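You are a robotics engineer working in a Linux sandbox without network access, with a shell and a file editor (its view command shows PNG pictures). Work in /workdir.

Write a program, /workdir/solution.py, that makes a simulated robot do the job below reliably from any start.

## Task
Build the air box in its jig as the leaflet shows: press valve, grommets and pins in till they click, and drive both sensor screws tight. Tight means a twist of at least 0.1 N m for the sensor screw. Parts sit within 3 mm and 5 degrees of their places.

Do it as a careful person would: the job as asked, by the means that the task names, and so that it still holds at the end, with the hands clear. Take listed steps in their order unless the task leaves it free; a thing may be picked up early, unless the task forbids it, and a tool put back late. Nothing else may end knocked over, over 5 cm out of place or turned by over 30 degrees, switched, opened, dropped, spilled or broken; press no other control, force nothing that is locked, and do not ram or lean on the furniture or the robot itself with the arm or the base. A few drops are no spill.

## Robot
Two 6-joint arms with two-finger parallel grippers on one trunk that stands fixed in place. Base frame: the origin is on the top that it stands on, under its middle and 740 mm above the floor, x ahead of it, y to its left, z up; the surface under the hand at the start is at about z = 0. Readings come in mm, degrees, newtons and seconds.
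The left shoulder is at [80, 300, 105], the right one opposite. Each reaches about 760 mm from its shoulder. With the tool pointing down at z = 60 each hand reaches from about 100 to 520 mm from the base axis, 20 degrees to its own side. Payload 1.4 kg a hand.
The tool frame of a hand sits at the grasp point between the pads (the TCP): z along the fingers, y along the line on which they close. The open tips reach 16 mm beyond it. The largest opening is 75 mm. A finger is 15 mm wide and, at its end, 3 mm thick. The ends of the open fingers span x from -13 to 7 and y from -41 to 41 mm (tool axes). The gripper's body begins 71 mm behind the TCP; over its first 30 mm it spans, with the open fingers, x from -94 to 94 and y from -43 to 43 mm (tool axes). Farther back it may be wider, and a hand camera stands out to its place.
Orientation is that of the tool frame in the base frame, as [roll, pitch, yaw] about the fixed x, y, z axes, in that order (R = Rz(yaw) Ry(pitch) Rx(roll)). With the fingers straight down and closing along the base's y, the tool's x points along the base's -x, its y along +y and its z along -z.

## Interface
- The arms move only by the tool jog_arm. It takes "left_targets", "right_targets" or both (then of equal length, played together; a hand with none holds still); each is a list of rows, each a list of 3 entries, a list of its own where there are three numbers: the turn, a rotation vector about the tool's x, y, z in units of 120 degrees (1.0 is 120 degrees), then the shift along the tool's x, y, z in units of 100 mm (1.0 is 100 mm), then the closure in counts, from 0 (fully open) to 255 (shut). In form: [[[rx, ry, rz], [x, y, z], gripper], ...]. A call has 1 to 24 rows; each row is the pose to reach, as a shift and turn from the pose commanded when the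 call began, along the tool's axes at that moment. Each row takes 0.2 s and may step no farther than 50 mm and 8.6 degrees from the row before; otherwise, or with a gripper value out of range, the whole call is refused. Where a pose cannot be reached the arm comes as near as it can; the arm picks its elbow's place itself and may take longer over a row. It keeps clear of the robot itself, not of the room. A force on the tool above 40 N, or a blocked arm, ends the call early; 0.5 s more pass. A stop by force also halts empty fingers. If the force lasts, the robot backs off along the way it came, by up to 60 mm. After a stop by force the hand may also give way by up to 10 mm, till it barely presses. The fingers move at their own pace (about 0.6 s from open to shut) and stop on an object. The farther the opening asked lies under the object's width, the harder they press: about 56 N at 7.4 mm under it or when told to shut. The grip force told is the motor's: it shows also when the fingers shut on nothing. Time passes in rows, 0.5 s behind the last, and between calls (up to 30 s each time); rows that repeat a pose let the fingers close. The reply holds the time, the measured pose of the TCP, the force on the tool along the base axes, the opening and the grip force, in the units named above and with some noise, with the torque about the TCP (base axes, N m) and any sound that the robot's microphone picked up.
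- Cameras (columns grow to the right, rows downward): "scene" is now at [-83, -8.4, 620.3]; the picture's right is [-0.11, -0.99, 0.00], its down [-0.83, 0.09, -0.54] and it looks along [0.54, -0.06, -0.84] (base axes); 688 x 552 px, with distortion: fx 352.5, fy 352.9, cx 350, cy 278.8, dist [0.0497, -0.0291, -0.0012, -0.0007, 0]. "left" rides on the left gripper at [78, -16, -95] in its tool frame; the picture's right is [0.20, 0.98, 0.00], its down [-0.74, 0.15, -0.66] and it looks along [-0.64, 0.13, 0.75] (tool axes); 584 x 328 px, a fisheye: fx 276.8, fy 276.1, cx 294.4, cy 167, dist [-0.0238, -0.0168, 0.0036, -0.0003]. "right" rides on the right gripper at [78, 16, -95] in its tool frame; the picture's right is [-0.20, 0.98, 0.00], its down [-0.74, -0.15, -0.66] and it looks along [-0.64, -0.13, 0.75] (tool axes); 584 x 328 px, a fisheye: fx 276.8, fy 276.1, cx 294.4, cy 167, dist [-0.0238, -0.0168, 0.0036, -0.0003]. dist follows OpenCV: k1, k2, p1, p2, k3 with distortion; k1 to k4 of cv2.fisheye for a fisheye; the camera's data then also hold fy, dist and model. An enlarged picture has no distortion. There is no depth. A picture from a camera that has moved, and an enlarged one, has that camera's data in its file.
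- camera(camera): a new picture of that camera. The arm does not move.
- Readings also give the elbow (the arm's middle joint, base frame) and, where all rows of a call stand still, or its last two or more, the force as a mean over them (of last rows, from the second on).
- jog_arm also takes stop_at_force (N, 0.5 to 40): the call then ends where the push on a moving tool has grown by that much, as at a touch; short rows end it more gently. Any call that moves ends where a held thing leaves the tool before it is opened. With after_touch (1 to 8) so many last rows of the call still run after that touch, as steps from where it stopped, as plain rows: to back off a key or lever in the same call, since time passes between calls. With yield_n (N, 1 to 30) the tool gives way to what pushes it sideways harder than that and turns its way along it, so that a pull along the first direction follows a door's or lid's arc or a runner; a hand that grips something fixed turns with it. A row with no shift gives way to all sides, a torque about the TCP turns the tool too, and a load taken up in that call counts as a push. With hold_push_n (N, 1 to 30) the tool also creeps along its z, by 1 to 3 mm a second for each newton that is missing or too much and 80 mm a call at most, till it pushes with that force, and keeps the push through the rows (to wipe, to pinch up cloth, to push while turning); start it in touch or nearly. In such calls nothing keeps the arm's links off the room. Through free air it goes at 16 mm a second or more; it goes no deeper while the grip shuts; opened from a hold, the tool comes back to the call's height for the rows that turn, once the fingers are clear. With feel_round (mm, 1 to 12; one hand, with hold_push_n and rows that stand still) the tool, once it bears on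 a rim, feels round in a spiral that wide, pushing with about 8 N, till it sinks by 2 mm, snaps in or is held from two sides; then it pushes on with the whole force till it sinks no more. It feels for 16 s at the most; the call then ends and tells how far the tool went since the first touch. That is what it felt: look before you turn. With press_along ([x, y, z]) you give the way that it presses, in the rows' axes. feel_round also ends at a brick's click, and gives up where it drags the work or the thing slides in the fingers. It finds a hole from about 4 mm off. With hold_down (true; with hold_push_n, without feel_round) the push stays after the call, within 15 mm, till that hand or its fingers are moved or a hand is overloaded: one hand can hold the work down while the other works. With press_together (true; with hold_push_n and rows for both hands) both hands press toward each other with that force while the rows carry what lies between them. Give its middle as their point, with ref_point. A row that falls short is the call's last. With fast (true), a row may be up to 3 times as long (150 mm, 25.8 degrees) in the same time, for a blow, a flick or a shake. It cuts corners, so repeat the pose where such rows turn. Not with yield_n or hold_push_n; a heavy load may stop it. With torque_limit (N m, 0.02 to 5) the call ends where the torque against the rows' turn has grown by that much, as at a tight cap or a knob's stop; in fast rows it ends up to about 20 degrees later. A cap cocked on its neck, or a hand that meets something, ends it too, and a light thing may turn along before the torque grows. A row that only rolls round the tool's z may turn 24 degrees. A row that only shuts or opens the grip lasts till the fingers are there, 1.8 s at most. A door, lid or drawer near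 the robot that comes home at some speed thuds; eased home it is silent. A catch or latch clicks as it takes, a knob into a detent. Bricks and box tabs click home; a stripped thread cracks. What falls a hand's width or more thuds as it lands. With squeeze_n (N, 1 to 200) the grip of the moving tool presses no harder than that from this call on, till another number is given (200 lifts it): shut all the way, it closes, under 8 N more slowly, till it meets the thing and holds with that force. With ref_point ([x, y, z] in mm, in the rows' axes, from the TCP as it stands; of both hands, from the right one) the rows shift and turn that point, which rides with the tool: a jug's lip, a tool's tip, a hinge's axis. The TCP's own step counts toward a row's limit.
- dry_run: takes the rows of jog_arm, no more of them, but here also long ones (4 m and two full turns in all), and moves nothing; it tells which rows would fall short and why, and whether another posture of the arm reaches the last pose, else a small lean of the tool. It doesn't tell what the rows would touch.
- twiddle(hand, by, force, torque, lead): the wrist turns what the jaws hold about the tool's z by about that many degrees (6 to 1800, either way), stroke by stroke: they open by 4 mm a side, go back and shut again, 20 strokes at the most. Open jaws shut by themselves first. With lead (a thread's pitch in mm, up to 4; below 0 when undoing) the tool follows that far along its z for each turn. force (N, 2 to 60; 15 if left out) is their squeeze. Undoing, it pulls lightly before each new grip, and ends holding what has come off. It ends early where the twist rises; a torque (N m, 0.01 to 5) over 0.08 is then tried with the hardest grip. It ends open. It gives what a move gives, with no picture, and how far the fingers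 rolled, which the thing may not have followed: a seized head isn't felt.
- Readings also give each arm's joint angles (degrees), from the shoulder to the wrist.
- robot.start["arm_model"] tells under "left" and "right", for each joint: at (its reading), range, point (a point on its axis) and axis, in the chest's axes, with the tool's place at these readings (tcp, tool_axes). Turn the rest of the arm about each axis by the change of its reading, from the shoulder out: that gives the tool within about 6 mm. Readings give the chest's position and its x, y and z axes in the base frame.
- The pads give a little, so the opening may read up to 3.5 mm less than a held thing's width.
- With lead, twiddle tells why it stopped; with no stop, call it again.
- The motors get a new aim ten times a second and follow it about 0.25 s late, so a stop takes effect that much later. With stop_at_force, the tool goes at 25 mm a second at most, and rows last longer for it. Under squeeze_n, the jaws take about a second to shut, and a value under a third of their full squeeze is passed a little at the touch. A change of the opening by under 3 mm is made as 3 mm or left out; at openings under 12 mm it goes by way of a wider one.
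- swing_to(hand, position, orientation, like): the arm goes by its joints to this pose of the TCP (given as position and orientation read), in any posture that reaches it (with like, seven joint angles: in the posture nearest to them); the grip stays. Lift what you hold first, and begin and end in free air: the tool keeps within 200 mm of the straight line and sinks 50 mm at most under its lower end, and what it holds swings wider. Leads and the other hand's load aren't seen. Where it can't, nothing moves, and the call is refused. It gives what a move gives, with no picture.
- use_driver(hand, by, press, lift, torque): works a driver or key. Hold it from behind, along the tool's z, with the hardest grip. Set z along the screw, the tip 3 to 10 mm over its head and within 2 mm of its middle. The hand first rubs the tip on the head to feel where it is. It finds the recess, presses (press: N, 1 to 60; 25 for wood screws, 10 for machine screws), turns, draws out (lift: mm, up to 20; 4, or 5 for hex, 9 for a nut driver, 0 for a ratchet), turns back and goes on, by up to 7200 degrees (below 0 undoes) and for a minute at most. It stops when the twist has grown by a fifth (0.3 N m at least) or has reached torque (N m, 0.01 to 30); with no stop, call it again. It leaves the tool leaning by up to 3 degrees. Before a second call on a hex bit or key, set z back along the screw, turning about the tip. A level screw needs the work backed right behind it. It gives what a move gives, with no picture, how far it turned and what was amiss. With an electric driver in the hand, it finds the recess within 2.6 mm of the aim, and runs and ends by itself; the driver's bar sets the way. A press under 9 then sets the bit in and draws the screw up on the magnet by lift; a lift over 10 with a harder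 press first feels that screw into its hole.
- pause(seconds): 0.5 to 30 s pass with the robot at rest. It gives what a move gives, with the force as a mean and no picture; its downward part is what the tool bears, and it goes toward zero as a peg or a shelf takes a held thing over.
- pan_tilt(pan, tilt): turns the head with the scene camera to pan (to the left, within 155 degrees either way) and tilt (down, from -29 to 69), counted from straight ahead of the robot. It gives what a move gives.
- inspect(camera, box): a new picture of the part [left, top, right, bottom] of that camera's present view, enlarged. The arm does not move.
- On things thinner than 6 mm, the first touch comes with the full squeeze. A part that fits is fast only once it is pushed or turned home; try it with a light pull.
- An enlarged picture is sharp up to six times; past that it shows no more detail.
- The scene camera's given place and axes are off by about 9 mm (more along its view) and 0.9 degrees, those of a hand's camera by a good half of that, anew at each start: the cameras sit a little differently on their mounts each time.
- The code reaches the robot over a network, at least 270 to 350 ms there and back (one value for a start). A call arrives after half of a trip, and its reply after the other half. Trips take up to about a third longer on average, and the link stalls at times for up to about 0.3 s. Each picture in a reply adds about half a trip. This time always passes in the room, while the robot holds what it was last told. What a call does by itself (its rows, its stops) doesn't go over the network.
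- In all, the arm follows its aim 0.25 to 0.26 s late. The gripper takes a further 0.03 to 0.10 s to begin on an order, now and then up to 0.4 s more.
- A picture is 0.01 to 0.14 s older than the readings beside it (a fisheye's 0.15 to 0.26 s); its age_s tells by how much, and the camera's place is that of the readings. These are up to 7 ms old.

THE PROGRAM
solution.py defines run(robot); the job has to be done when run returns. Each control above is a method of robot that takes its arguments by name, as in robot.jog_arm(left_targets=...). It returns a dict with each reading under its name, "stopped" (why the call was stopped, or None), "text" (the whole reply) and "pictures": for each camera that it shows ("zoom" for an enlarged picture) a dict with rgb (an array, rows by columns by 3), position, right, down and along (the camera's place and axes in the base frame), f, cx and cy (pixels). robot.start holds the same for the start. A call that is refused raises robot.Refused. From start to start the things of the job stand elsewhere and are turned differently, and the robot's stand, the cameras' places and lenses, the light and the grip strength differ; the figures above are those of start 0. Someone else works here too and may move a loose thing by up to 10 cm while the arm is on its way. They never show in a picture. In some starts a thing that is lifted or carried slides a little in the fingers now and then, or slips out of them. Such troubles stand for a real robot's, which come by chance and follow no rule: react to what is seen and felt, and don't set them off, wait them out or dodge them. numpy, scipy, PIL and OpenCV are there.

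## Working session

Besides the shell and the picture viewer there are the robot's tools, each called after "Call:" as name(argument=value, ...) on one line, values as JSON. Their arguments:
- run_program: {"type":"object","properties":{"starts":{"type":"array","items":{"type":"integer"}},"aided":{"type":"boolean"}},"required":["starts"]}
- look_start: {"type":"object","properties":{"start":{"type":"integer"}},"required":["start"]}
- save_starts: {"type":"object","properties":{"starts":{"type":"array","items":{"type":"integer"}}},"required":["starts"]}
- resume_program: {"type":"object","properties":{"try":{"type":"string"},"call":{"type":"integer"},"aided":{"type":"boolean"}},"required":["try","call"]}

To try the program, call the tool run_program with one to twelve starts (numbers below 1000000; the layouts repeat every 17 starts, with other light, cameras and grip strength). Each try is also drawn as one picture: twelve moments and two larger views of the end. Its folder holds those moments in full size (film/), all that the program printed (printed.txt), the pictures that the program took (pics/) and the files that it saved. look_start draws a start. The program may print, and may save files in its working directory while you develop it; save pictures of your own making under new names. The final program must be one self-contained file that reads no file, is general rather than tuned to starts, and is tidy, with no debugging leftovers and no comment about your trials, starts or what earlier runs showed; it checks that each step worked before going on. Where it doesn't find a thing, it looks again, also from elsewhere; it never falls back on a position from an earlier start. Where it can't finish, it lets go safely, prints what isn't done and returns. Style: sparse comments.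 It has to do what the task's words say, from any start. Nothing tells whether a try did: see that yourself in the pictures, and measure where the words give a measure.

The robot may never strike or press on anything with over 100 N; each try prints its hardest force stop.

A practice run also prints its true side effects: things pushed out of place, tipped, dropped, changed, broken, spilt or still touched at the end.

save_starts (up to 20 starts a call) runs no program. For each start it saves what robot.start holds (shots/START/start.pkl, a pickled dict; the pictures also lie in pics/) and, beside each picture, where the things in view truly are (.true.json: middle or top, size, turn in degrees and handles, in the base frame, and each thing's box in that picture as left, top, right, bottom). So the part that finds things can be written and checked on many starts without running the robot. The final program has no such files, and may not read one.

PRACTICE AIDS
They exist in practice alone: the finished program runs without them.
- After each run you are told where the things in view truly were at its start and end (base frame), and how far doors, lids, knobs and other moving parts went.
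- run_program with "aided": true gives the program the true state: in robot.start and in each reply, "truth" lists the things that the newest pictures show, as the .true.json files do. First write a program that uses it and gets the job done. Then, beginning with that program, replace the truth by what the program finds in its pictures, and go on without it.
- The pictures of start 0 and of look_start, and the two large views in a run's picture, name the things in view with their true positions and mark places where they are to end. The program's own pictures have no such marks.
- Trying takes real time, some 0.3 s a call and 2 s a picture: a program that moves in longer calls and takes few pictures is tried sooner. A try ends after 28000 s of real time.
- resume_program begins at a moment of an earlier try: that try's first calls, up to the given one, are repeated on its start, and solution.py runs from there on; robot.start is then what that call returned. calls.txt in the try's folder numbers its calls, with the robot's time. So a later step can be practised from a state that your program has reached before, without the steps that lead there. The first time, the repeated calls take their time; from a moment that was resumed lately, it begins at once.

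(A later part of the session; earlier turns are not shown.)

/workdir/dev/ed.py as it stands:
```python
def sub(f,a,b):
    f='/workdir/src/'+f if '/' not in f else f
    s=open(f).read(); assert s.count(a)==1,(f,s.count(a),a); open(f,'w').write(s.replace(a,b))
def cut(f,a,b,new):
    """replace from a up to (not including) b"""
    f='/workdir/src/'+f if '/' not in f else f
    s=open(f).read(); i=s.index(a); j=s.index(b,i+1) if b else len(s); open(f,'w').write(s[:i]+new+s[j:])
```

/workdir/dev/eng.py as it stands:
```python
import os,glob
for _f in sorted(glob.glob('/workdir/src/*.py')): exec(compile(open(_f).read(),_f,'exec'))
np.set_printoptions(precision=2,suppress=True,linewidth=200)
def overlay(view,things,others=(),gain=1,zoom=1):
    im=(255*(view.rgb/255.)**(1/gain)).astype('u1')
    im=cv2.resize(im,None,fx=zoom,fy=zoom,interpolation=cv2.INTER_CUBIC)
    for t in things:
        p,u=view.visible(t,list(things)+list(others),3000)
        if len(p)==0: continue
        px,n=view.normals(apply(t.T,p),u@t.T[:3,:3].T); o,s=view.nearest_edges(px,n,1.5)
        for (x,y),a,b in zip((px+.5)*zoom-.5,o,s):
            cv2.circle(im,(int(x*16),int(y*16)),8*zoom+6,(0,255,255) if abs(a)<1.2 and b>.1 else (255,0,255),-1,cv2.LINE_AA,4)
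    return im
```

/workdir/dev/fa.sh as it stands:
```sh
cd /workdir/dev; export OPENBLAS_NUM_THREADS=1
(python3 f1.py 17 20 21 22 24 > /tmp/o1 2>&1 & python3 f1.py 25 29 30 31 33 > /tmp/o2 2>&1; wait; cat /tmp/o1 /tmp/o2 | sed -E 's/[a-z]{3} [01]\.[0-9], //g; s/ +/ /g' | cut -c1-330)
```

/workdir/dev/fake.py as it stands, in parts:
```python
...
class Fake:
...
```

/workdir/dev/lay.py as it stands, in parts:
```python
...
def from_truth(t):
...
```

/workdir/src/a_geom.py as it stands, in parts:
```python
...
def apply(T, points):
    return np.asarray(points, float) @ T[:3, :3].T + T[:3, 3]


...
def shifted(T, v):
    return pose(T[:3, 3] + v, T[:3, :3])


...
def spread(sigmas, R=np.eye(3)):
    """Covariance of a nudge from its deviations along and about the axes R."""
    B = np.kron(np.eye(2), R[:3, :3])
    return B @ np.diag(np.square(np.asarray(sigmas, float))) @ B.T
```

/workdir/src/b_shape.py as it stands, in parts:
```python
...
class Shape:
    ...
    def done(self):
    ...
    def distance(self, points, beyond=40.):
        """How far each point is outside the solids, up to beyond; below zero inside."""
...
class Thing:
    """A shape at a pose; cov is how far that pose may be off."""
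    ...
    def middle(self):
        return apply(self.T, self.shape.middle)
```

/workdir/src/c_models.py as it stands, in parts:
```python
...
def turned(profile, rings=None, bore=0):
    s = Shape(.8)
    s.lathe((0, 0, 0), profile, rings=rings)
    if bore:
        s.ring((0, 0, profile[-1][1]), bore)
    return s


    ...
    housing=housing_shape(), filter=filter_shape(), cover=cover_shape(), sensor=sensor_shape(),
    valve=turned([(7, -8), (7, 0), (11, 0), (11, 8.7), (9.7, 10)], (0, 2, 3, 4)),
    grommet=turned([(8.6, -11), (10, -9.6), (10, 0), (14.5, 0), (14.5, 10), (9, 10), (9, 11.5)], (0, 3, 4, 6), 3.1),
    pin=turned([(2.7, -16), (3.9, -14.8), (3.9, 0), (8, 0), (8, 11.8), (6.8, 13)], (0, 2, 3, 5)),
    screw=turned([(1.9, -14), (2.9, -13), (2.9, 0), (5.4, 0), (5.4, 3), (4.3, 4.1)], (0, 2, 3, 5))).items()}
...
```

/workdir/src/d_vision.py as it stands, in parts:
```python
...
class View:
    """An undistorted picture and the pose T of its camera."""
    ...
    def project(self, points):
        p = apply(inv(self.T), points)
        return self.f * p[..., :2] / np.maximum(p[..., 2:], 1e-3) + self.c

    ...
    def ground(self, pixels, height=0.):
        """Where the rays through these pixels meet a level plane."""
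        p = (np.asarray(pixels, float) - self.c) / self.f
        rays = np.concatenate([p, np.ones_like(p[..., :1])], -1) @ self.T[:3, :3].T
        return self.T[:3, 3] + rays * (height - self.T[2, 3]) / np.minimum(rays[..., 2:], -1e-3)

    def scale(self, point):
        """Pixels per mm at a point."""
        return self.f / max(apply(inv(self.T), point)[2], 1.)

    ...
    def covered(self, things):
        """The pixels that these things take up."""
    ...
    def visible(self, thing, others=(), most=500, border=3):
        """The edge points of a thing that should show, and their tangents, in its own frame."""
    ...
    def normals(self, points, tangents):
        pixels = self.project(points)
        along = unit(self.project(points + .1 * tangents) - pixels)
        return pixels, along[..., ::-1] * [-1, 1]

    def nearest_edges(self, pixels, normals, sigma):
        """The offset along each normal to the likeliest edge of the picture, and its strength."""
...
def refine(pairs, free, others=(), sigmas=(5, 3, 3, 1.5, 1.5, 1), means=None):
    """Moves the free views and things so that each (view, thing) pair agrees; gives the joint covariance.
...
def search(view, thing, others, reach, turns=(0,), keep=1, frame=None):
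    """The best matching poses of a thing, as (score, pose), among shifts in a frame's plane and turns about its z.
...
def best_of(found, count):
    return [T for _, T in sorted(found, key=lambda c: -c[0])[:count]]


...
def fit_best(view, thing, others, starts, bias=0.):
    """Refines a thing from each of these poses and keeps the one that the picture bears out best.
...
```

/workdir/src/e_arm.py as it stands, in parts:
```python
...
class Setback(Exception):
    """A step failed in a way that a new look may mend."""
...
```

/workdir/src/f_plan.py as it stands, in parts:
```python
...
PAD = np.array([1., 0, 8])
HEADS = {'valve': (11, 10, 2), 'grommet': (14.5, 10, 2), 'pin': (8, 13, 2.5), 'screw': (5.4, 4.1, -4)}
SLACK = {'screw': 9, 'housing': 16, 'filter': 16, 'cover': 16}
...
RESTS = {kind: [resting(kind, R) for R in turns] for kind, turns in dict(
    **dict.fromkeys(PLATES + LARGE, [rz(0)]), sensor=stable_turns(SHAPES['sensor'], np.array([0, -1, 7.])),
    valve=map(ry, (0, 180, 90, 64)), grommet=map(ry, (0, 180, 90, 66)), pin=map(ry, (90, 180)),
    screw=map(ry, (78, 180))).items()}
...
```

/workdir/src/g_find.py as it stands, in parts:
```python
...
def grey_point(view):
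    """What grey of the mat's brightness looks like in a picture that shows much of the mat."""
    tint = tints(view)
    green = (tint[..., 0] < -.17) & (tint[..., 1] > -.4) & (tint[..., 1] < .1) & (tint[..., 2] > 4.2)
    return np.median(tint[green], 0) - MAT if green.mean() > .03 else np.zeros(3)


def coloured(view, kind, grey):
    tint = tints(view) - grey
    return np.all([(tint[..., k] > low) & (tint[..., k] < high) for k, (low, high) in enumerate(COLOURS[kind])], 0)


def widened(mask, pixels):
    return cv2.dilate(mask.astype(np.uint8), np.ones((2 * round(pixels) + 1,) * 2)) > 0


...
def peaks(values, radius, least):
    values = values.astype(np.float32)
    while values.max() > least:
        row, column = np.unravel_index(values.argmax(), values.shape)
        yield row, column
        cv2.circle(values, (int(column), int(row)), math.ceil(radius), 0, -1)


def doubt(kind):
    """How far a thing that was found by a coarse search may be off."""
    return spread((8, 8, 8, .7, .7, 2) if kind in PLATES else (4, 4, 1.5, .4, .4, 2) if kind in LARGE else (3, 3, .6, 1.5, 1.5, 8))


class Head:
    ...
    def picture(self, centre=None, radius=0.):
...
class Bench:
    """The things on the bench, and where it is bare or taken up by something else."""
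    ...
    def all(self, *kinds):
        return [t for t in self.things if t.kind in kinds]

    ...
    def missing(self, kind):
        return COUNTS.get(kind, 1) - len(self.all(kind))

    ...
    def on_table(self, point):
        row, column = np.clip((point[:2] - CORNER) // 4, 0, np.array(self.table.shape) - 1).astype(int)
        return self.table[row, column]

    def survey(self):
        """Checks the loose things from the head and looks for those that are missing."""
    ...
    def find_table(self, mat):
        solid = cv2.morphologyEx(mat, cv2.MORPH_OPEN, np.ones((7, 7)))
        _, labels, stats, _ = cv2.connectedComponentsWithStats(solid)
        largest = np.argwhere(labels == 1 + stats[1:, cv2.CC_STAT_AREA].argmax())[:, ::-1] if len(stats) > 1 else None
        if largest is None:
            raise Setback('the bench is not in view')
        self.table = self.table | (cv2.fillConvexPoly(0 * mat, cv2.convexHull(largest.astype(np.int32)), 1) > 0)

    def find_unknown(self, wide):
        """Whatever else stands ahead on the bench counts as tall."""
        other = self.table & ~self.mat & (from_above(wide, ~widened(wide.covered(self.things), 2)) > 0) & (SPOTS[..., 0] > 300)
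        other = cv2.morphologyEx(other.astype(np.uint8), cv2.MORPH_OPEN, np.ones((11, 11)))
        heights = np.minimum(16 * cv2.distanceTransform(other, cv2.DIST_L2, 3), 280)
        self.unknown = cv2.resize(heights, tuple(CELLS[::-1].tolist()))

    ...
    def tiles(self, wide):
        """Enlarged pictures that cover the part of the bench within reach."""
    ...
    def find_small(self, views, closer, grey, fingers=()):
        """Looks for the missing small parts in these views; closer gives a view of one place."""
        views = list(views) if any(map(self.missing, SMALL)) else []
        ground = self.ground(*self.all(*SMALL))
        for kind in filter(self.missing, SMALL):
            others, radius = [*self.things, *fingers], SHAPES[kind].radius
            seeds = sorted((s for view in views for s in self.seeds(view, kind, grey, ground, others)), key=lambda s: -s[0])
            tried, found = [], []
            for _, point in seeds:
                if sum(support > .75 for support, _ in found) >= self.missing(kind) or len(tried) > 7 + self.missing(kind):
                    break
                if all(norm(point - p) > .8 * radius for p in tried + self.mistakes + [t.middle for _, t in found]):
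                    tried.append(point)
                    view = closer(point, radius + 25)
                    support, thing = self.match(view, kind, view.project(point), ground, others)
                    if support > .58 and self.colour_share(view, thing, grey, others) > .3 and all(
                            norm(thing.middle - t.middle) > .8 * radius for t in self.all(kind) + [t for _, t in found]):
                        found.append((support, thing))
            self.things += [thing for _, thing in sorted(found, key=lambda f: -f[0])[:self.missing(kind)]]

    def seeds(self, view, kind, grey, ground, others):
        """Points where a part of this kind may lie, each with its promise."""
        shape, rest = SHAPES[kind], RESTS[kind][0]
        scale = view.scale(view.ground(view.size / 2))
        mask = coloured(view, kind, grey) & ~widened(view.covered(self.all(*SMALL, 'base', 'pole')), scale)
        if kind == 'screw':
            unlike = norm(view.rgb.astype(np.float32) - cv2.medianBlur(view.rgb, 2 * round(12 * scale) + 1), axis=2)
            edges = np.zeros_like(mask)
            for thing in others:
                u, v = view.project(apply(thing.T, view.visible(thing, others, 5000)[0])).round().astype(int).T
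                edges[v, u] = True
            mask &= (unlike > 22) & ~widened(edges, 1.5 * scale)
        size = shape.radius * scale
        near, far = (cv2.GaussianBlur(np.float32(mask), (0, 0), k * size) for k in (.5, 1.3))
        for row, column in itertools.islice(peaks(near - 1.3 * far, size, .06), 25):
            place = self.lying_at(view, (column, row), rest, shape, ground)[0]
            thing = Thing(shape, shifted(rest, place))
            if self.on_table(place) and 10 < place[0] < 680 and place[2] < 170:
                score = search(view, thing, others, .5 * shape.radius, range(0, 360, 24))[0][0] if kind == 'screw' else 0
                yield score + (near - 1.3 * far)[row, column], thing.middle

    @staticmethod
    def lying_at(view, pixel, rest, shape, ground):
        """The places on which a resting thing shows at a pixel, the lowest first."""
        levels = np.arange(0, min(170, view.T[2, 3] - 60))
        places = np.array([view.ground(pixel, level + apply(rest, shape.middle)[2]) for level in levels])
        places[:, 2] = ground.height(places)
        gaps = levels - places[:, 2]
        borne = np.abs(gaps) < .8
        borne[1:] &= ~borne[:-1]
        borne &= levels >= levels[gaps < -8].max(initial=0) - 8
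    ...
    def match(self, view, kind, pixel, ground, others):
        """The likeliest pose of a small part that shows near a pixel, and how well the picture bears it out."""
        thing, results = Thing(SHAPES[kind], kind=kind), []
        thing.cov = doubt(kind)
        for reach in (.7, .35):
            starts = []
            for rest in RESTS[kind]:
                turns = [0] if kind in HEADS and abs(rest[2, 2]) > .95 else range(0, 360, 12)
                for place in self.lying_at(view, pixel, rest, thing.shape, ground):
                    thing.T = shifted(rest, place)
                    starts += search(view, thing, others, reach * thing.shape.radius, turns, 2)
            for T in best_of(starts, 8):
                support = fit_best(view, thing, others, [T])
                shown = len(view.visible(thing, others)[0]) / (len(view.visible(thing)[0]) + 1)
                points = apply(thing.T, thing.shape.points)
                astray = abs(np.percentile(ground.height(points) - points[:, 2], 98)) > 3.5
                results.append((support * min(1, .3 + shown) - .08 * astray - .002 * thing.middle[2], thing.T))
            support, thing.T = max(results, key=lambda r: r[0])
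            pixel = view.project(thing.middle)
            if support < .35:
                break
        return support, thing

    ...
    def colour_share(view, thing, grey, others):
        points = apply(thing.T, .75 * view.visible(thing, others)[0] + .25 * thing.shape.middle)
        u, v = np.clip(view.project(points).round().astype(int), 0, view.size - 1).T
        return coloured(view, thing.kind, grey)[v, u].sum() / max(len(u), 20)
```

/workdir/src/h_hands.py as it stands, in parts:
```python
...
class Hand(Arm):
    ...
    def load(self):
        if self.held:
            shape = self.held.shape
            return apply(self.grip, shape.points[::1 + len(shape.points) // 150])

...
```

View /workdir/pics/m.png

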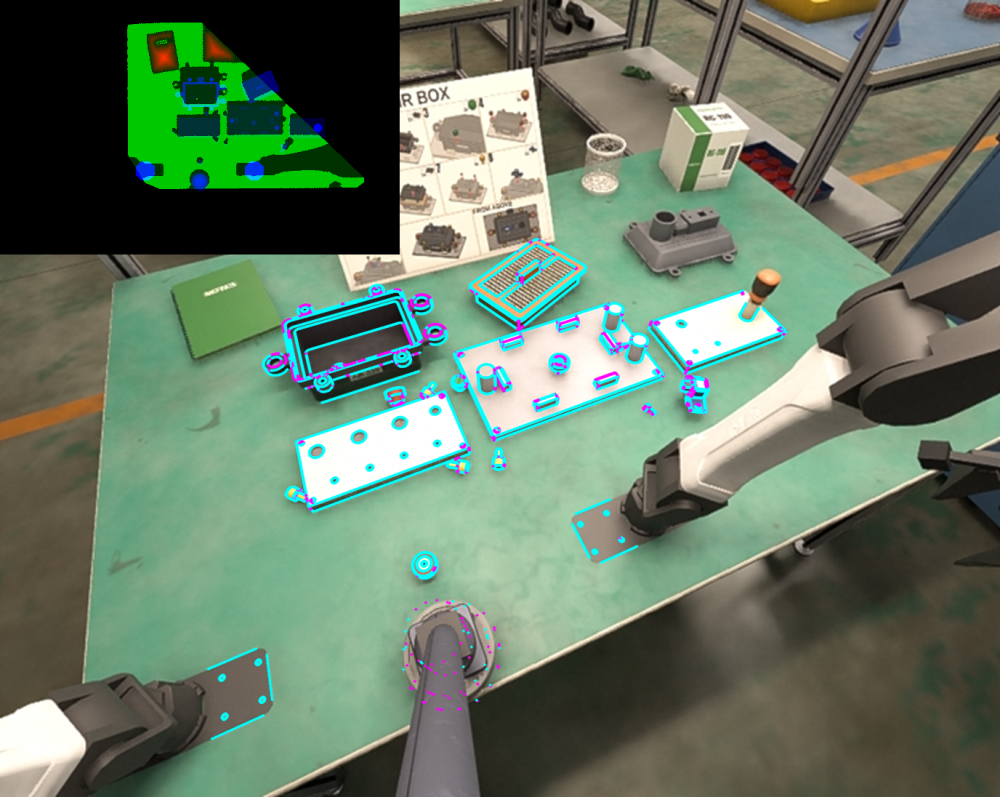

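```bash
cd /workdir/dev && export OPENBLAS_NUM_THREADS=1; python3 - <<'EOF'
from ed import *
cut('g_find.py','        solid = cv2.morphologyEx(mat','    def find_unknown','''        _, labels, stats, _ = cv2.connectedComponentsWithStats(cv2.morphologyEx(mat, cv2.MORPH_OPEN, np.ones((7, 7))))
        cells = np.argwhere((stats[labels, cv2.CC_STAT_AREA] > 1500) & (labels > 0))[:, ::-1].astype(np.int32)
        if not len(cells):
            raise Setback('the bench is not in view')
        self.table = self.table | (cv2.fillConvexPoly(0 * mat, cv2.convexHull(cells), 1) > 0)

''')
EOF
cat > /tmp/a.py <<'EOF'
import sys; sys.path.insert(0,'/workdir/dev')
from fake import *
D=pickle.load(open('/tmp/screws.pkl','rb')); V=[]
for rgb,f,c,T,X,s in D:
    v=View(dict(rgb=rgb,f=f,cx=c[0]+.5,cy=c[1]+.5),T); V.append((v,X))
def shape(p,rings):
    L,r,R,h,ch,ct=p
    return turned([(r-ct,-L),(r,-L+ct),(r,0),(R,0),(R,h-ch),(R-ch,h)],rings).done()
def score(p,rings):
    sh=shape(p,rings); out=[]
    for v,X in V:
        t=Thing(sh,X); t.cov=doubt('screw'); out.append(fit_best(v,t,(),[X]))
    return np.mean(out),np.min(out)
p=np.array([14,2.9,5.4,4.1,1.1,1.]); rings=(0,2,3,5); print(score(p,rings))
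for r in [(0,3,5),(1,3,5),(1,3,4),(0,3,4),(1,3,4,5),(0,3,4,5),(1,2,3,4)]: print(r,score(p,r))
rings=(1,3,4); best=score(p,rings)[0]
for it in range(2):
  for k,st in enumerate((.4,.12,.12,.25,.25,.25)):
    for sg in (1,-1):
        q=p.copy(); q[k]+=sg*st; s=score(q,rings)[0]
        if s>best+.002: best,p=s,q; break
  print(p,best)
sh=shape(p,rings); ims=[]
for v,X in V:
    t=Thing(sh,X); t.cov=doubt('screw'); fit_best(v,t,(),[X]); c=v.project(t.middle); k=int(v.scale(t.middle)*28)
    ims.append(cv2.resize(cv2.getRectSubPix(overlay(v,[t],(),1,4),(4*k,4*k),tuple(map(float,c*4))),(200,200),interpolation=cv2.INTER_AREA))
cv2.imwrite('/workdir/pics/m.png',np.vstack([np.hstack(ims[i:i+7]) for i in (0,7)])[...,::-1])
EOF
python3 /tmp/a.py
```

```text
(np.float64(0.7245623767375946), np.float64(0.549994707107544))
(0, 3, 5) (np.float64(0.7208464920520783), np.float64(0.549994707107544))
(1, 3, 5) (np.float64(0.6868303447961808), np.float64(0.544757068157196))
(1, 3, 4) (np.float64(0.6488219648599625), np.float64(0.4836215674877167))
(0, 3, 4) (np.float64(0.6870907083153724), np.float64(0.4927563965320587))
(1, 3, 4, 5) (np.float64(0.6572126224637032), np.float64(0.4658069312572479))
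(0, 3, 4, 5) (np.float64(0.680718657374382), np.float64(0.4626067280769348))
(1, 2, 3, 4) (np.float64(0.6559441298246383), np.float64(0.4836215674877167))
[13.6   2.78  5.28  4.1   1.1   1.  ] 0.6770838990807533
[13.6   2.66  5.16  4.1   1.1   1.  ] 0.6870996043086052
```

View /workdir/pics/m.png

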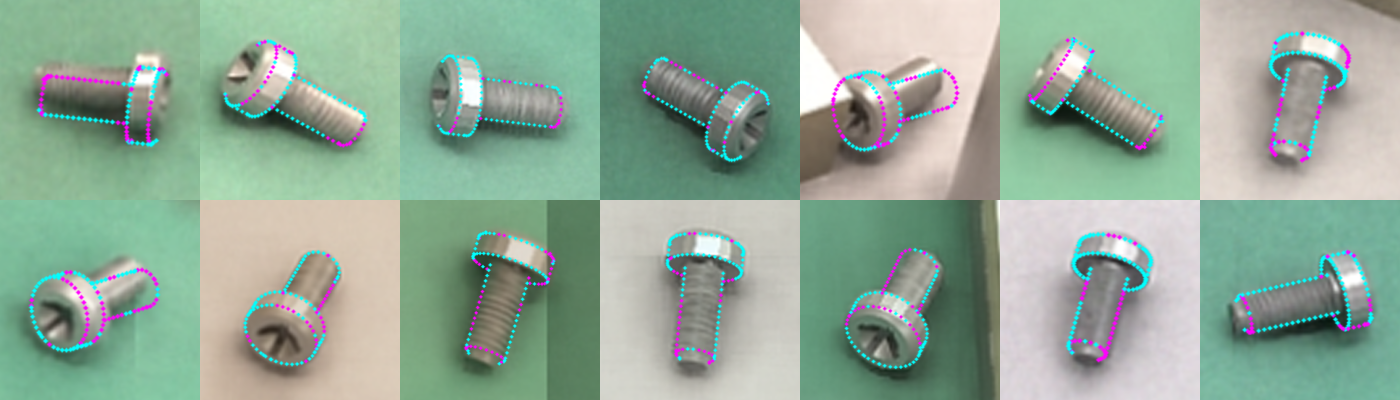

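```bash
cd /workdir/dev && python3 - <<'EOF'
from ed import *
sub('g_find.py','''                    if support > .58 and self.colour_share(view, thing, grey, others) > .3 and all(
                            norm(thing.middle - t.middle) > .8 * radius for t in self.all(kind) + [t for _, t in found]):
                        found.append((support, thing))
            self.things += [thing for _, thing in sorted(found, key=lambda f: -f[0])[:self.missing(kind)]]
''','''                    if support > .5 and self.colour_share(view, thing, grey, others) > .3:
                        found.append((support, thing))
            for thing in best_of(found, len(found)):
                if self.missing(kind) and not any(map(thing.overlaps, self.all(*SMALL))):
                    self.things.append(thing)
''')
sub('g_find.py','''if sum(support > .75 for support, _ in found) >= self.missing(kind) or len(tried) > 7 + self.missing(kind):''','''if sum(support > .7 for support, _ in found) >= self.missing(kind) or len(tried) > 7 + self.missing(kind):''')
sub('b_shape.py','''        return apply(self.T, self.shape.middle)
''','''        return apply(self.T, self.shape.middle)

    def overlaps(self, other):
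        core = (self.shape.points + self.shape.middle) / 2
        return other.shape.distance(apply(inv(other.T) @ self.T, core)).min() < 0
''')
sub('d_vision.py','''    return [T for _, T in sorted(found, key=lambda c: -c[0])[:count]]''','''    return [x for _, x in sorted(found, key=lambda c: -c[0])[:count]]''')
EOF
bash fa.sh
```

```text
17 40s 40 scr 2.4, scr 0.6
20 40s 40 hou 2.0, !!MISS grommet[120. 442. 11.], !!MISS pin[183. 724. 8.], scr 1.1
21 39s 40 sen 2.0, scr 0.6
22 45s 46 !!MISS grommet[ 80. 608. 11.], scr 0.9
24 49s 42 !!MISS screw[ 174. -195. 4.]
25 44s 38 !!MISS grommet[338. 224. 14.], scr 1.1
29 39s 38 scr 0.9
30 42s 46 !!MISS screw[ 248. -234. 16.], scr 1.0
31 47s 39 scr 0.8
33 43s 40 scr 0.7
```

```bash
cd /workdir/dev && export OPENBLAS_NUM_THREADS=1; cat > /tmp/a.py <<'EOF'
import sys; sys.path.insert(0,'/workdir/dev')
from fake import *
ims=[]
for n,kind,p in ((24,'screw',(174,-195,4)),(25,'grommet',(338,224,14)),(30,'screw',(248,-234,16))):
    F=Fake(n); b=Bench(F); fs=b.find_small; b.find_small=lambda *a:0; b.survey(); g=b.ground(); p=np.array(p,float)
    w=b.head.picture(); grey=grey_point(w)
    S=sorted((s for v in b.tiles(w) for s in b.seeds(v,kind,grey,g,b.things)),key=lambda s:-s[0])
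    print(n,[(round(float(s),2),int(norm(q-p))) for s,q in S[:16]],[(i,round(float(s),2)) for i,(s,q) in enumerate(S) if norm(q-p)<15])
    v=b.head.picture(p,40); s,t=b.match(v,kind,v.project(p),g,b.things); print(s,b.colour_share(v,t,grey,b.things),t.middle,t.T[2,2])
    c=v.project(p); ims.append(np.vstack([cv2.getRectSubPix(x,(450,350),tuple(map(float,3*c))) for x in (overlay(v,[t],b.things,1,3),cv2.resize(coloured(v,kind,grey).astype('u1')*255,None,fx=3,fy=3)[...,None].repeat(3,2))]))
cv2.imwrite('/workdir/pics/m.png',np.hstack(ims)[...,::-1])
EOF
python3 /tmp/a.py
```

```text
24 [(0.98, 559), (0.98, 133), (0.96, 133), (0.92, 132), (0.91, 558), (0.85, 199), (0.83, 694), (0.82, 139), (0.79, 348), (0.77, 140), (0.76, 449), (0.76, 199), (0.75, 636), (0.75, 392), (0.73, 635), (0.73, 348)] [(20, 0.69), (24, 0.67), (26, 0.67), (39, 0.61)]
0.6046130591017862 0.4365079365079365 [ 174.86 -195.02    4.51] 0.20726787249553852
25 [(0.5, 7), (0.33, 141), (0.32, 101), (0.32, 92), (0.27, 142), (0.2, 313), (0.19, 272), (0.16, 539), (0.15, 95), (0.14, 539), (0.14, 143), (0.14, 85), (0.14, 125), (0.12, 296), (0.11, 370), (0.11, 125)] [(0, 0.5)]
0.46343102582419743 0.875 [336.58 223.44  14.47] 0.0005786797421983461
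30 [(0.93, 653), (0.88, 192), (0.87, 279), (0.84, 192), (0.82, 125), (0.81, 125), (0.81, 409), (0.8, 192), (0.8, 281), (0.79, 448), (0.78, 118), (0.77, 644), (0.77, 281), (0.72, 470), (0.71, 410), (0.71, 634)] []
0.7910231283115894 0.779874213836478 [ 248.21 -234.06   16.53] 0.20365933416013093
```

View /workdir/pics/m.png

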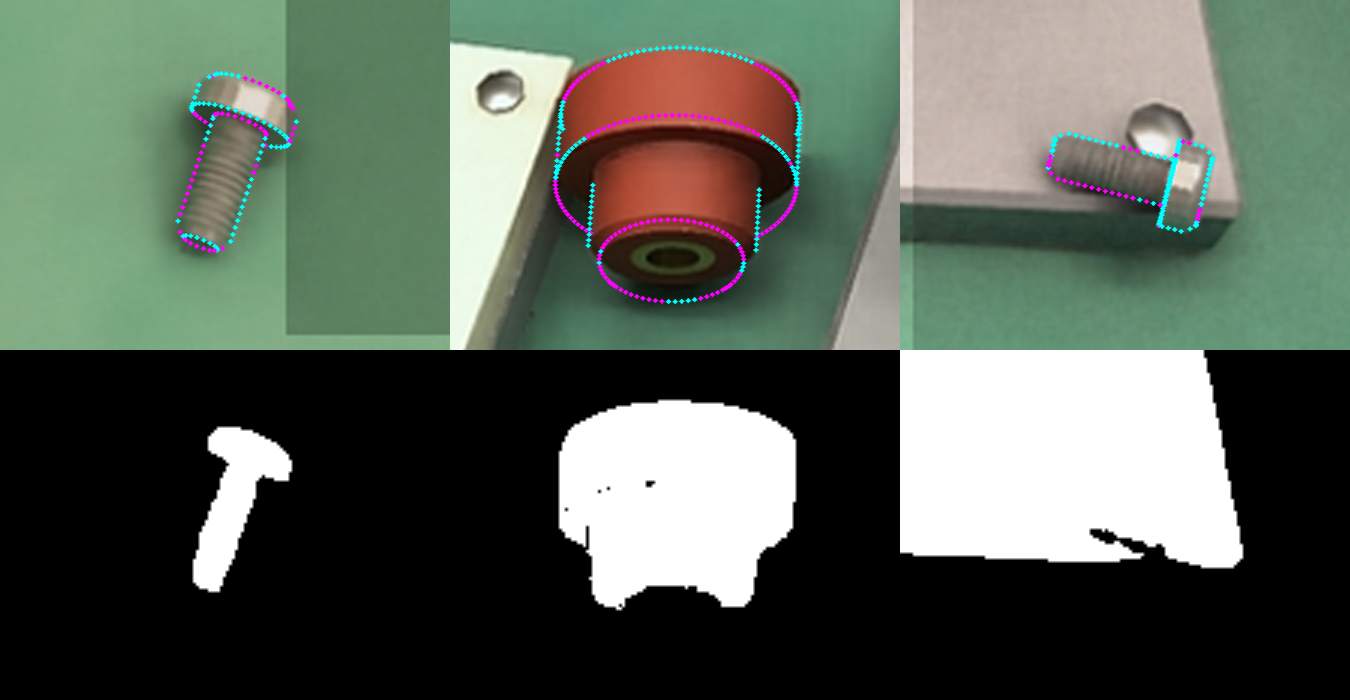

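```bash
cd /workdir/dev && python3 - <<'EOF'
from ed import *
cut('g_find.py','    def seeds(self','    @staticmethod\n    def lying_at','''    def seeds(self, view, kind, grey, ground, others):
        """Points where a part of this kind may lie, each with its promise."""
        shape, rest = SHAPES[kind], RESTS[kind][0]
        scale = view.scale(view.ground(view.size / 2))
        mask = np.float32(coloured(view, kind, grey) & ~widened(view.covered(self.all(*SMALL, 'base', 'pole')), scale))
        if kind == 'screw':
            mat, known = coloured(view, 'mat', grey), view.covered(self.all(*PLATES, *LARGE))
            unlike = norm(view.rgb.astype(np.float32) - cv2.medianBlur(view.rgb, 2 * round(12 * scale) + 1), axis=2) > 22
            edges = np.zeros_like(mat)
            for thing in others:
                u, v = view.project(apply(thing.T, view.visible(thing, others, 5000)[0])).round().astype(int).T
                edges[v, u] = True
            mask *= (unlike | ~known) * (1 - .6 * widened(edges, 1.3 * scale))
            mask *= cv2.blur(np.float32(mat | known), (round(40 * scale),) * 2) > .75
        size = shape.radius * scale
        near, far = (cv2.GaussianBlur(mask, (0, 0), k * size) for k in (.5, 1.3))
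        for row, column in itertools.islice(peaks(near - 1.3 * far, size, .06), 25):
            place = self.lying_at(view, (column, row), rest, shape, ground)[0]
            thing = Thing(shape, shifted(rest, place))
            if self.on_table(place) and 10 < place[0] < 680 and place[2] < 170:
                score = search(view, thing, others, .5 * shape.radius, range(0, 360, 24))[0][0] if kind == 'screw' else 0
                yield score + (near - 1.3 * far)[row, column] - .012 * min(place[2], 25), thing.middle

''')
sub('g_find.py',"support > .7 for support, _ in found) >= self.missing(kind) or len(tried) > 7 + self.missing(kind):","support > .62 for support, _ in found) >= self.missing(kind) or len(tried) > 20:")
sub('f_plan.py',"valve=map(ry, (0, 180, 90, 64)), grommet=map(ry, (0, 180, 90, 66))","valve=map(ry, (0, 180, 90, 77, 64)), grommet=map(ry, (0, 180, 90, 78, 66))")
sub('g_find.py',"(3, 3, .6, 1.5, 1.5, 8))","(3, 3, .6, 2.5, 2.5, 8))")
EOF
bash fa.sh
```

```text
17 47s 51 scr 2.3, scr 0.6
20 38s 34 hou 2.0, !!MISS grommet[120. 442. 11.], !!MISS pin[183. 724. 8.], scr 0.9
21 44s 50 sen 2.0, scr 0.7
22 50s 58 !!MISS sensor[169. 89. 24.], !!MISS grommet[ 80. 608. 11.], !!EXTRA sensor[ 164. -508. 23.]
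24 57s 55 scr 1.0
25 42s 33 scr 1.1
29 39s 34 scr 0.9
30 43s 48 val 4.3 tilt-179, !!MISS pin[335. -36. 20.], scr 1.1
31 48s 38 scr 0.8
33 47s 36 scr 0.7
```

```bash
cd /workdir/dev && python3 - <<'EOF'
from ed import *
sub('g_find.py','''                    starts += search(view, thing, others, reach * thing.shape.radius, turns, 2)
            for T in best_of(starts, 8):''','''                    found = search(view, thing, others, reach * thing.shape.radius, turns, 3)
                    starts += [(score - .15 * k, T) for k, (score, T) in enumerate(found)]
            for T in best_of(starts, 10):''')
sub('g_find.py','len(view.visible(thing)[0]) + 1)','len(view.visible(thing, border=-999)[0]) + 1)')
sub('g_find.py',"if sum(support > .62 for support, _ in found) >= self.missing(kind) or len(tried) > 20:","if sum(s > (.62 if kind == 'screw' else .72) for s, _ in found) >= self.missing(kind) or len(tried) > 15:")
EOF
bash fa.sh;  python3 f2.py sensor,valve,pin 22 30 | cut -c1-10
```

```text
17 49s 46 scr 2.3, scr 0.6
20 51s 42 hou 2.0, !!MISS grommet[120. 442. 11.], !!MISS pin[183. 724. 8.], scr 0.9
21 47s 45 sen 2.0, scr 0.7
22 57s 54 !!MISS grommet[ 80. 608. 11.], scr 0.9
24 56s 50 scr 1.0
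25 46s 33 scr 1.1
29 47s 34 scr 0.9
30 57s 56 val 4.3 tilt-179, !!MISS pin[335. -36. 20.], !!MISS screw[ 248. -234. 16.], !!EXTRA screw[254. 47. 5.]
31 52s 38 scr 0.8
33 47s 36 scr 0.7
22 jig 0.7
30 jig 0.6
```

View /workdir/pics/m.png

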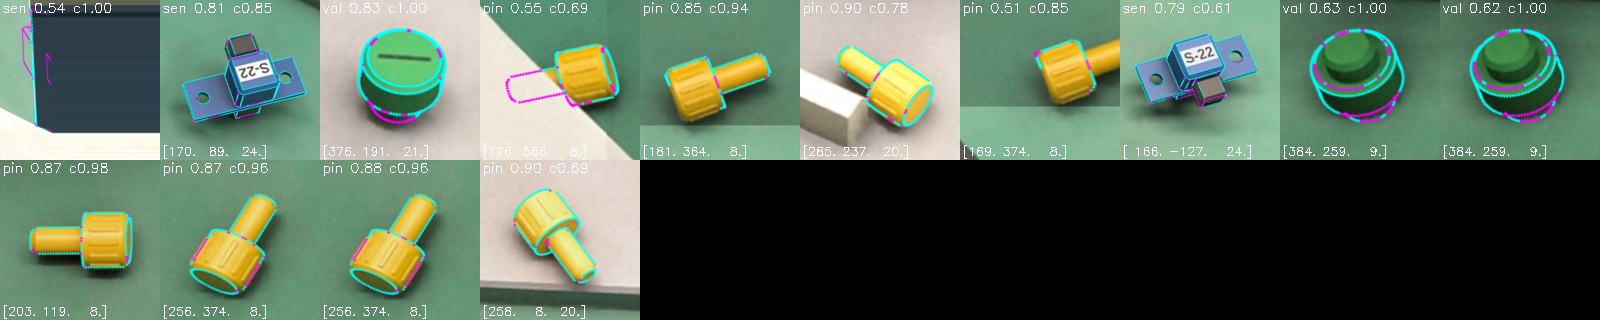

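```bash
cd /workdir/dev && export OPENBLAS_NUM_THREADS=1; python3 - <<'EOF'
from ed import *
cut('g_find.py',"                    if support > .5 and self.colour_share","    def seeds(self",'''                    rivals = [f for f in found if thing.overlaps(f[1])]
                    if (support > max([.5] + [s for s, _ in rivals]) and not any(map(thing.overlaps, self.all(*SMALL)))
                            and self.colour_share(view, thing, grey, others) > .3):
                        found = [f for f in found if f not in rivals] + [(support, thing)]
            self.things += best_of(found, self.missing(kind))

''')
EOF
cat > /tmp/a.py <<'EOF'
import sys; sys.path.insert(0,'/workdir/dev')
from fake import *
ims=[]
for n in (30,33):
    F=Fake(n); b=Bench(F); fs=b.find_small; b.find_small=lambda *a:0; b.survey(); g=b.ground()
    t=[from_truth(t) for t in F.truth if t['name']=='drain valve'][0]
    v=b.head.picture(t.middle,40); t.cov=doubt('valve'); print(v.noise)
    for r in RESTS['valve'][:2]:
        t.T=shifted(r,(*t.middle[:2],0)); f=search(v,t,(),8); print(f[0][0],fit_best(v,t,(),[f[0][1]]),t.middle)
        c=v.project(t.middle); ims.append(cv2.getRectSubPix(overlay(v,[t],b.things,1.3,3),(350,350),tuple(map(float,3*c))))
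cv2.imwrite('/workdir/pics/m.png',np.hstack(ims)[...,::-1])
EOF
python3 /tmp/a.py
```

```text
2.431976079940796
0.5213747517471202 0.7443938255310059 [384.35 258.77   8.98]
0.5370256199726937 0.7165787220001221 [387.69 260.66   8.99]
1.7501846551895142
0.5071778168257686 0.723868727684021 [197.13  52.3    8.98]
0.5637147251676979 0.8362115025520325 [200.42  53.13   9.06]
```

View /workdir/pics/m.png

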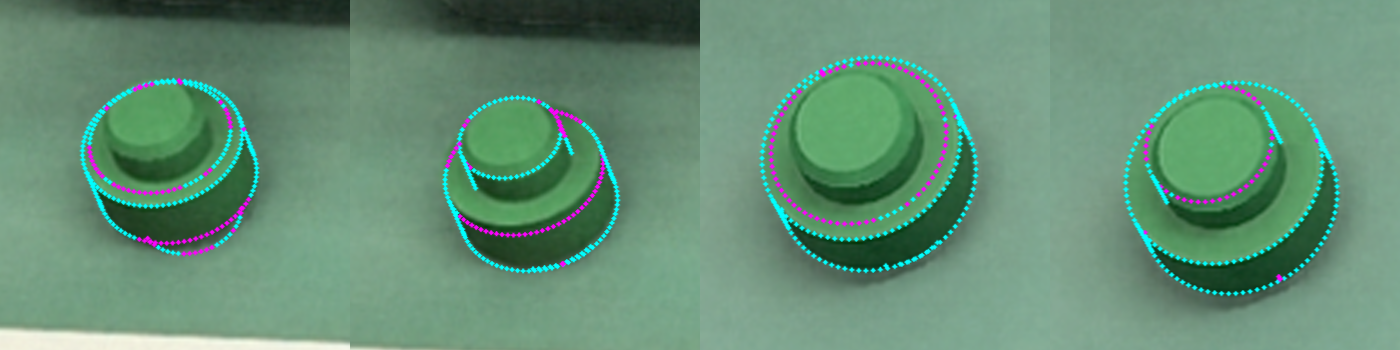

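```bash
cd /workdir/dev && export OPENBLAS_NUM_THREADS=1; cat > /tmp/a.py <<'EOF'
import sys; sys.path.insert(0,'/workdir/dev')
from fake import *
V={k:[] for k in ('valve','pin','grommet')}
for n in (17,20,21,24,25,30,33):
    F=Fake(n); b=Bench(F); b.find_small=lambda *a:0; b.find_large0=b.find_large
    b.find_large=lambda w,k,g: b.find_large0(w,k,g) if k in PLATES else 0
    b.survey(); g=b.ground()
    for t in F.truth:
        x=from_truth(t)
        if x and x.kind in V:
            v=b.head.picture(x.middle,30); x.cov=doubt(x.kind)
            s=fit_best(v,x,b.things,best_of(search(v,x,b.things,5,(0,) if t['tilt'] in (0,180) else range(0,360,12),3),3))
            if s>.6 and len(V[x.kind])<16:
                c=(v.project(x.middle)-70).astype(int).clip(0); V[x.kind].append((View(dict(rgb=v.rgb[c[1]:c[1]+140,c[0]:c[0]+140].copy(),f=v.f,cx=v.c[0]+.5-c[0],cy=v.c[1]+.5-c[1]),v.T),x.T,b.things))
mk=dict(valve=lambda p:turned([(p[1]-p[4],-p[0]),(p[1],-p[0]+p[4]),(p[1],0),(p[2],0),(p[2],p[3]-p[5]),(p[2]-p[5],p[3])],(0,2,3,4,5)),
 pin=lambda p:turned([(p[1]-p[4],-p[0]),(p[1],-p[0]+p[4]),(p[1],0),(p[2],0),(p[2],p[3]-p[5]),(p[2]-p[5],p[3])],(0,2,3,5)),
 grommet=lambda p:turned([(p[1]-p[4],-p[0]),(p[1],-p[0]+p[4]),(p[1],0),(p[2],0),(p[2],p[3]),(9,p[3]),(9,p[3]+p[5])],(0,3,4,6),3.1))
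P=dict(valve=[7,7,11,11,1,1.3],pin=[16,3.9,8,13,1.2,1.2],grommet=[11,10,14.5,10,1.4,1.5])
def score(k,p):
    sh=mk[k](p).done(); out=[]
    for v,X,o in V[k]:
        t=Thing(sh,X); t.cov=spread((3,3,1.5,2,2,5)); refine([(v,t)],[t],o,(3,2,1.5,1)); pts,tan=v.visible(t,o)
        off,st=v.nearest_edges(*v.normals(apply(t.T,pts),tan@t.T[:3,:3].T),1.5); out.append(np.mean(np.minimum(1,2.5*st)*np.exp(-.5*(off/.7)**2)))
    return np.mean(out)
for k in V:
    p=np.array(P[k],float); best=score(k,p); print(k,len(V[k]),best)
    for it in range(4):
        for j,st in enumerate((.3,.12,.12,.3,.2,.2)):
            for sg in (1,-1):
                q=p.copy(); q[j]+=sg*st; s=score(k,q)
                if s>best+.001: best,p=s,q; break
    print(p,best)
EOF
python3 /tmp/a.py
```

```text
valve 7 0.7716566818998157
[ 7.3  7.  11.  11.   1.2  1.5] 0.8302307039842282
pin 16 0.7632545043683809
[16.    4.02  8.12 13.    1.4   1.2 ] 0.779021265625403
grommet 16 0.9206741815163615
[11.  10.  14.5 10.   1.4  1.7] 0.9228444615944108
```

```bash
cd /workdir/dev && python3 - <<'EOF'
from ed import *
sub('c_models.py',"valve=turned([(7, -8), (7, 0), (11, 0), (11, 8.7), (9.7, 10)], (0, 2, 3, 4)),","valve=turned([(5.8, -7.2), (7, -6), (7, 0), (11, 0), (11, 9.6), (9.5, 11)], (0, 2, 3, 4, 5)),")
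sub('c_models.py',"[(2.7, -16), (3.9, -14.8), (3.9, 0), (8, 0), (8, 11.8), (6.8, 13)]","[(2.6, -16), (4, -14.6), (4, 0), (8, 0), (8, 11.8), (6.8, 13)]")
sub('f_plan.py',"'valve': (11, 10, 2)","'valve': (11, 11, 2)")
EOF
cd ..; ./lg.sh 020_start60 'pick .* valve' 14; echo; ./lg.sh 020_start27 'pick .* sensor' 40 | tail -32; ls runs/020_start60/ov runs/020_start27/ov | tr '\n' ' ' | cut -c1-1800
```

```text
[71] pick right valve k 34 at [237. -41. 21.] call 44
[85] see valve d [-0.27 -0.12 -0. -0.03 -0.3 0.01] sup (0.84, 245)
[88] settle 0.24
[90] settle 0.76
[93] lution.py", line 36, in run
 job.clear_jig(); cover=b.one("cover")
 hand, T = self.fetch(part, lambda ground: [
 (release, 0, 30) for release, rest in self.stops(part, ground) if np.allclose(release, rest)])
 hand.pick(part, k)
 log('pick',s.name,part.kind,'k',k,'at',part.middle,'call',len(robot.log)); return pk(s,part,k)
 raise Lost(part)
eng.Lost: the valve is not where it was


[70] pick right valve k 33 at [288. -91. 21.] call 41
[77] see valve d [0.82 -0.23 -0.14 0.05 0.38 -0.07] sup (0.83, 234)
[78] settle 0.41
[81] settle 0.53
[85] grip d [-2.31 -0.18 2.55 0.11 -0.06 -0.02] sup 0.71 w 19.3
[98] grip d [-0.12 -0.03 0.03 0.08 -0.24 -0.01] sup 0.76 w 19.3
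[100] settle 0.99
[104] set_down [80. -640. 8.] call 59
[105] pick right grommet k 32 at [379. -2. 23.] call 59
[110] see grommet d [0.74 -0.47 -0.2 -0.17 -0.02 -0.01] sup (0.96, 299)
[113] settle 0.57
[115] settle 0.45
[118] grip d [-0.31 -0.15 0.2 0.13 -0.43 -0.04] sup 0.92 w 27.7
[128] grip d [-0.13 0.01 0.36 -0.43 0.65 0.11] sup 0.84 w 27.7
[130] settle 0.63
[134] set_down [164. -624. 11.] call 78
[164] pick left housing k 2 at [463.43 220.64 34.78] call 98
[170] see housing d [0.04 -1.48 -0.28 0.13 -0.28 -0.25] sup (0.78, 549)
[171] settle 0.54
[174] settle 0.73
[177] setback the housing is not where it was
[177] pick left housing k 2 at [463.31 219.07 34.5 ] call 108
[180] see housing d [-1.52 0.49 0.1 0.02 0. 0.76] sup (0.81, 525)
[182] settle 0.96
[185] settle 0.17
[190] grip d [-0.66 -0.13 -0.08 0.48 -0.12 0.2 ] sup 0.76 w 3.6
[201] grip d [-0.34 -0.07 0.58 0.14 -0.16 0.04] sup 0.72 w 3.6
[211] settle 0.62
[212] grip d [-0.21 -0.06 0.22 0.07 -0.08 0.06] sup 0.77 w 3.6
[223] settle 1.95
[224] grip d [0. -0.05 -0.03 0.02 0.01 0.01] sup 0.78 w 3.6
[234] settle 2.81
runs/020_start27/ov: 001_r_see.jpg 002_r_look.jpg 003_r_look.jpg 004_r_see.jpg 005_r_look.jpg 006_r_look.jpg 007_r_see.jpg 008_r_look.jpg 009_r_look.jpg 010_l_see.jpg 011_l_see.jpg 012_l_look.jpg 013_l_look.jpg 014_l_look.jpg 015_l_look.jpg 016_l_look.jpg 017_l_see.jpg 018_r_see.jpg 019_r_look.jpg 020_r_look.jpg 021_r_look.jpg 022_r_look.jpg 023_r_see.jpg 024_r_see.jpg 025_r_look.jpg 026_r_look.jpg 027_r_look.jpg 028_r_look.jpg 029_r_see.jpg 030_l_see.jpg 031_l_look.jpg 032_l_look.jpg 033_l_look.jpg 034_l_see.jpg 035_l_see.jpg 036_l_look.jpg 037_l_look.jpg 038_l_look.jpg 039_l_look.jpg 040_l_look.jpg 041_l_see.jpg 042_r_see.jpg 043_r_look.jpg 044_r_look.jpg 045_r_look.jpg 046_r_look.jpg 047_r_look.jpg 048_r_see.jpg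 049_r_see.jpg 050_r_see.jpg 051_r_see.jpg 052_r_see.jpg  runs/020_start60/ov: 001_r_see.jpg 002_r_look.jpg 003_r_look.jpg 004_r_see.jpg 
```

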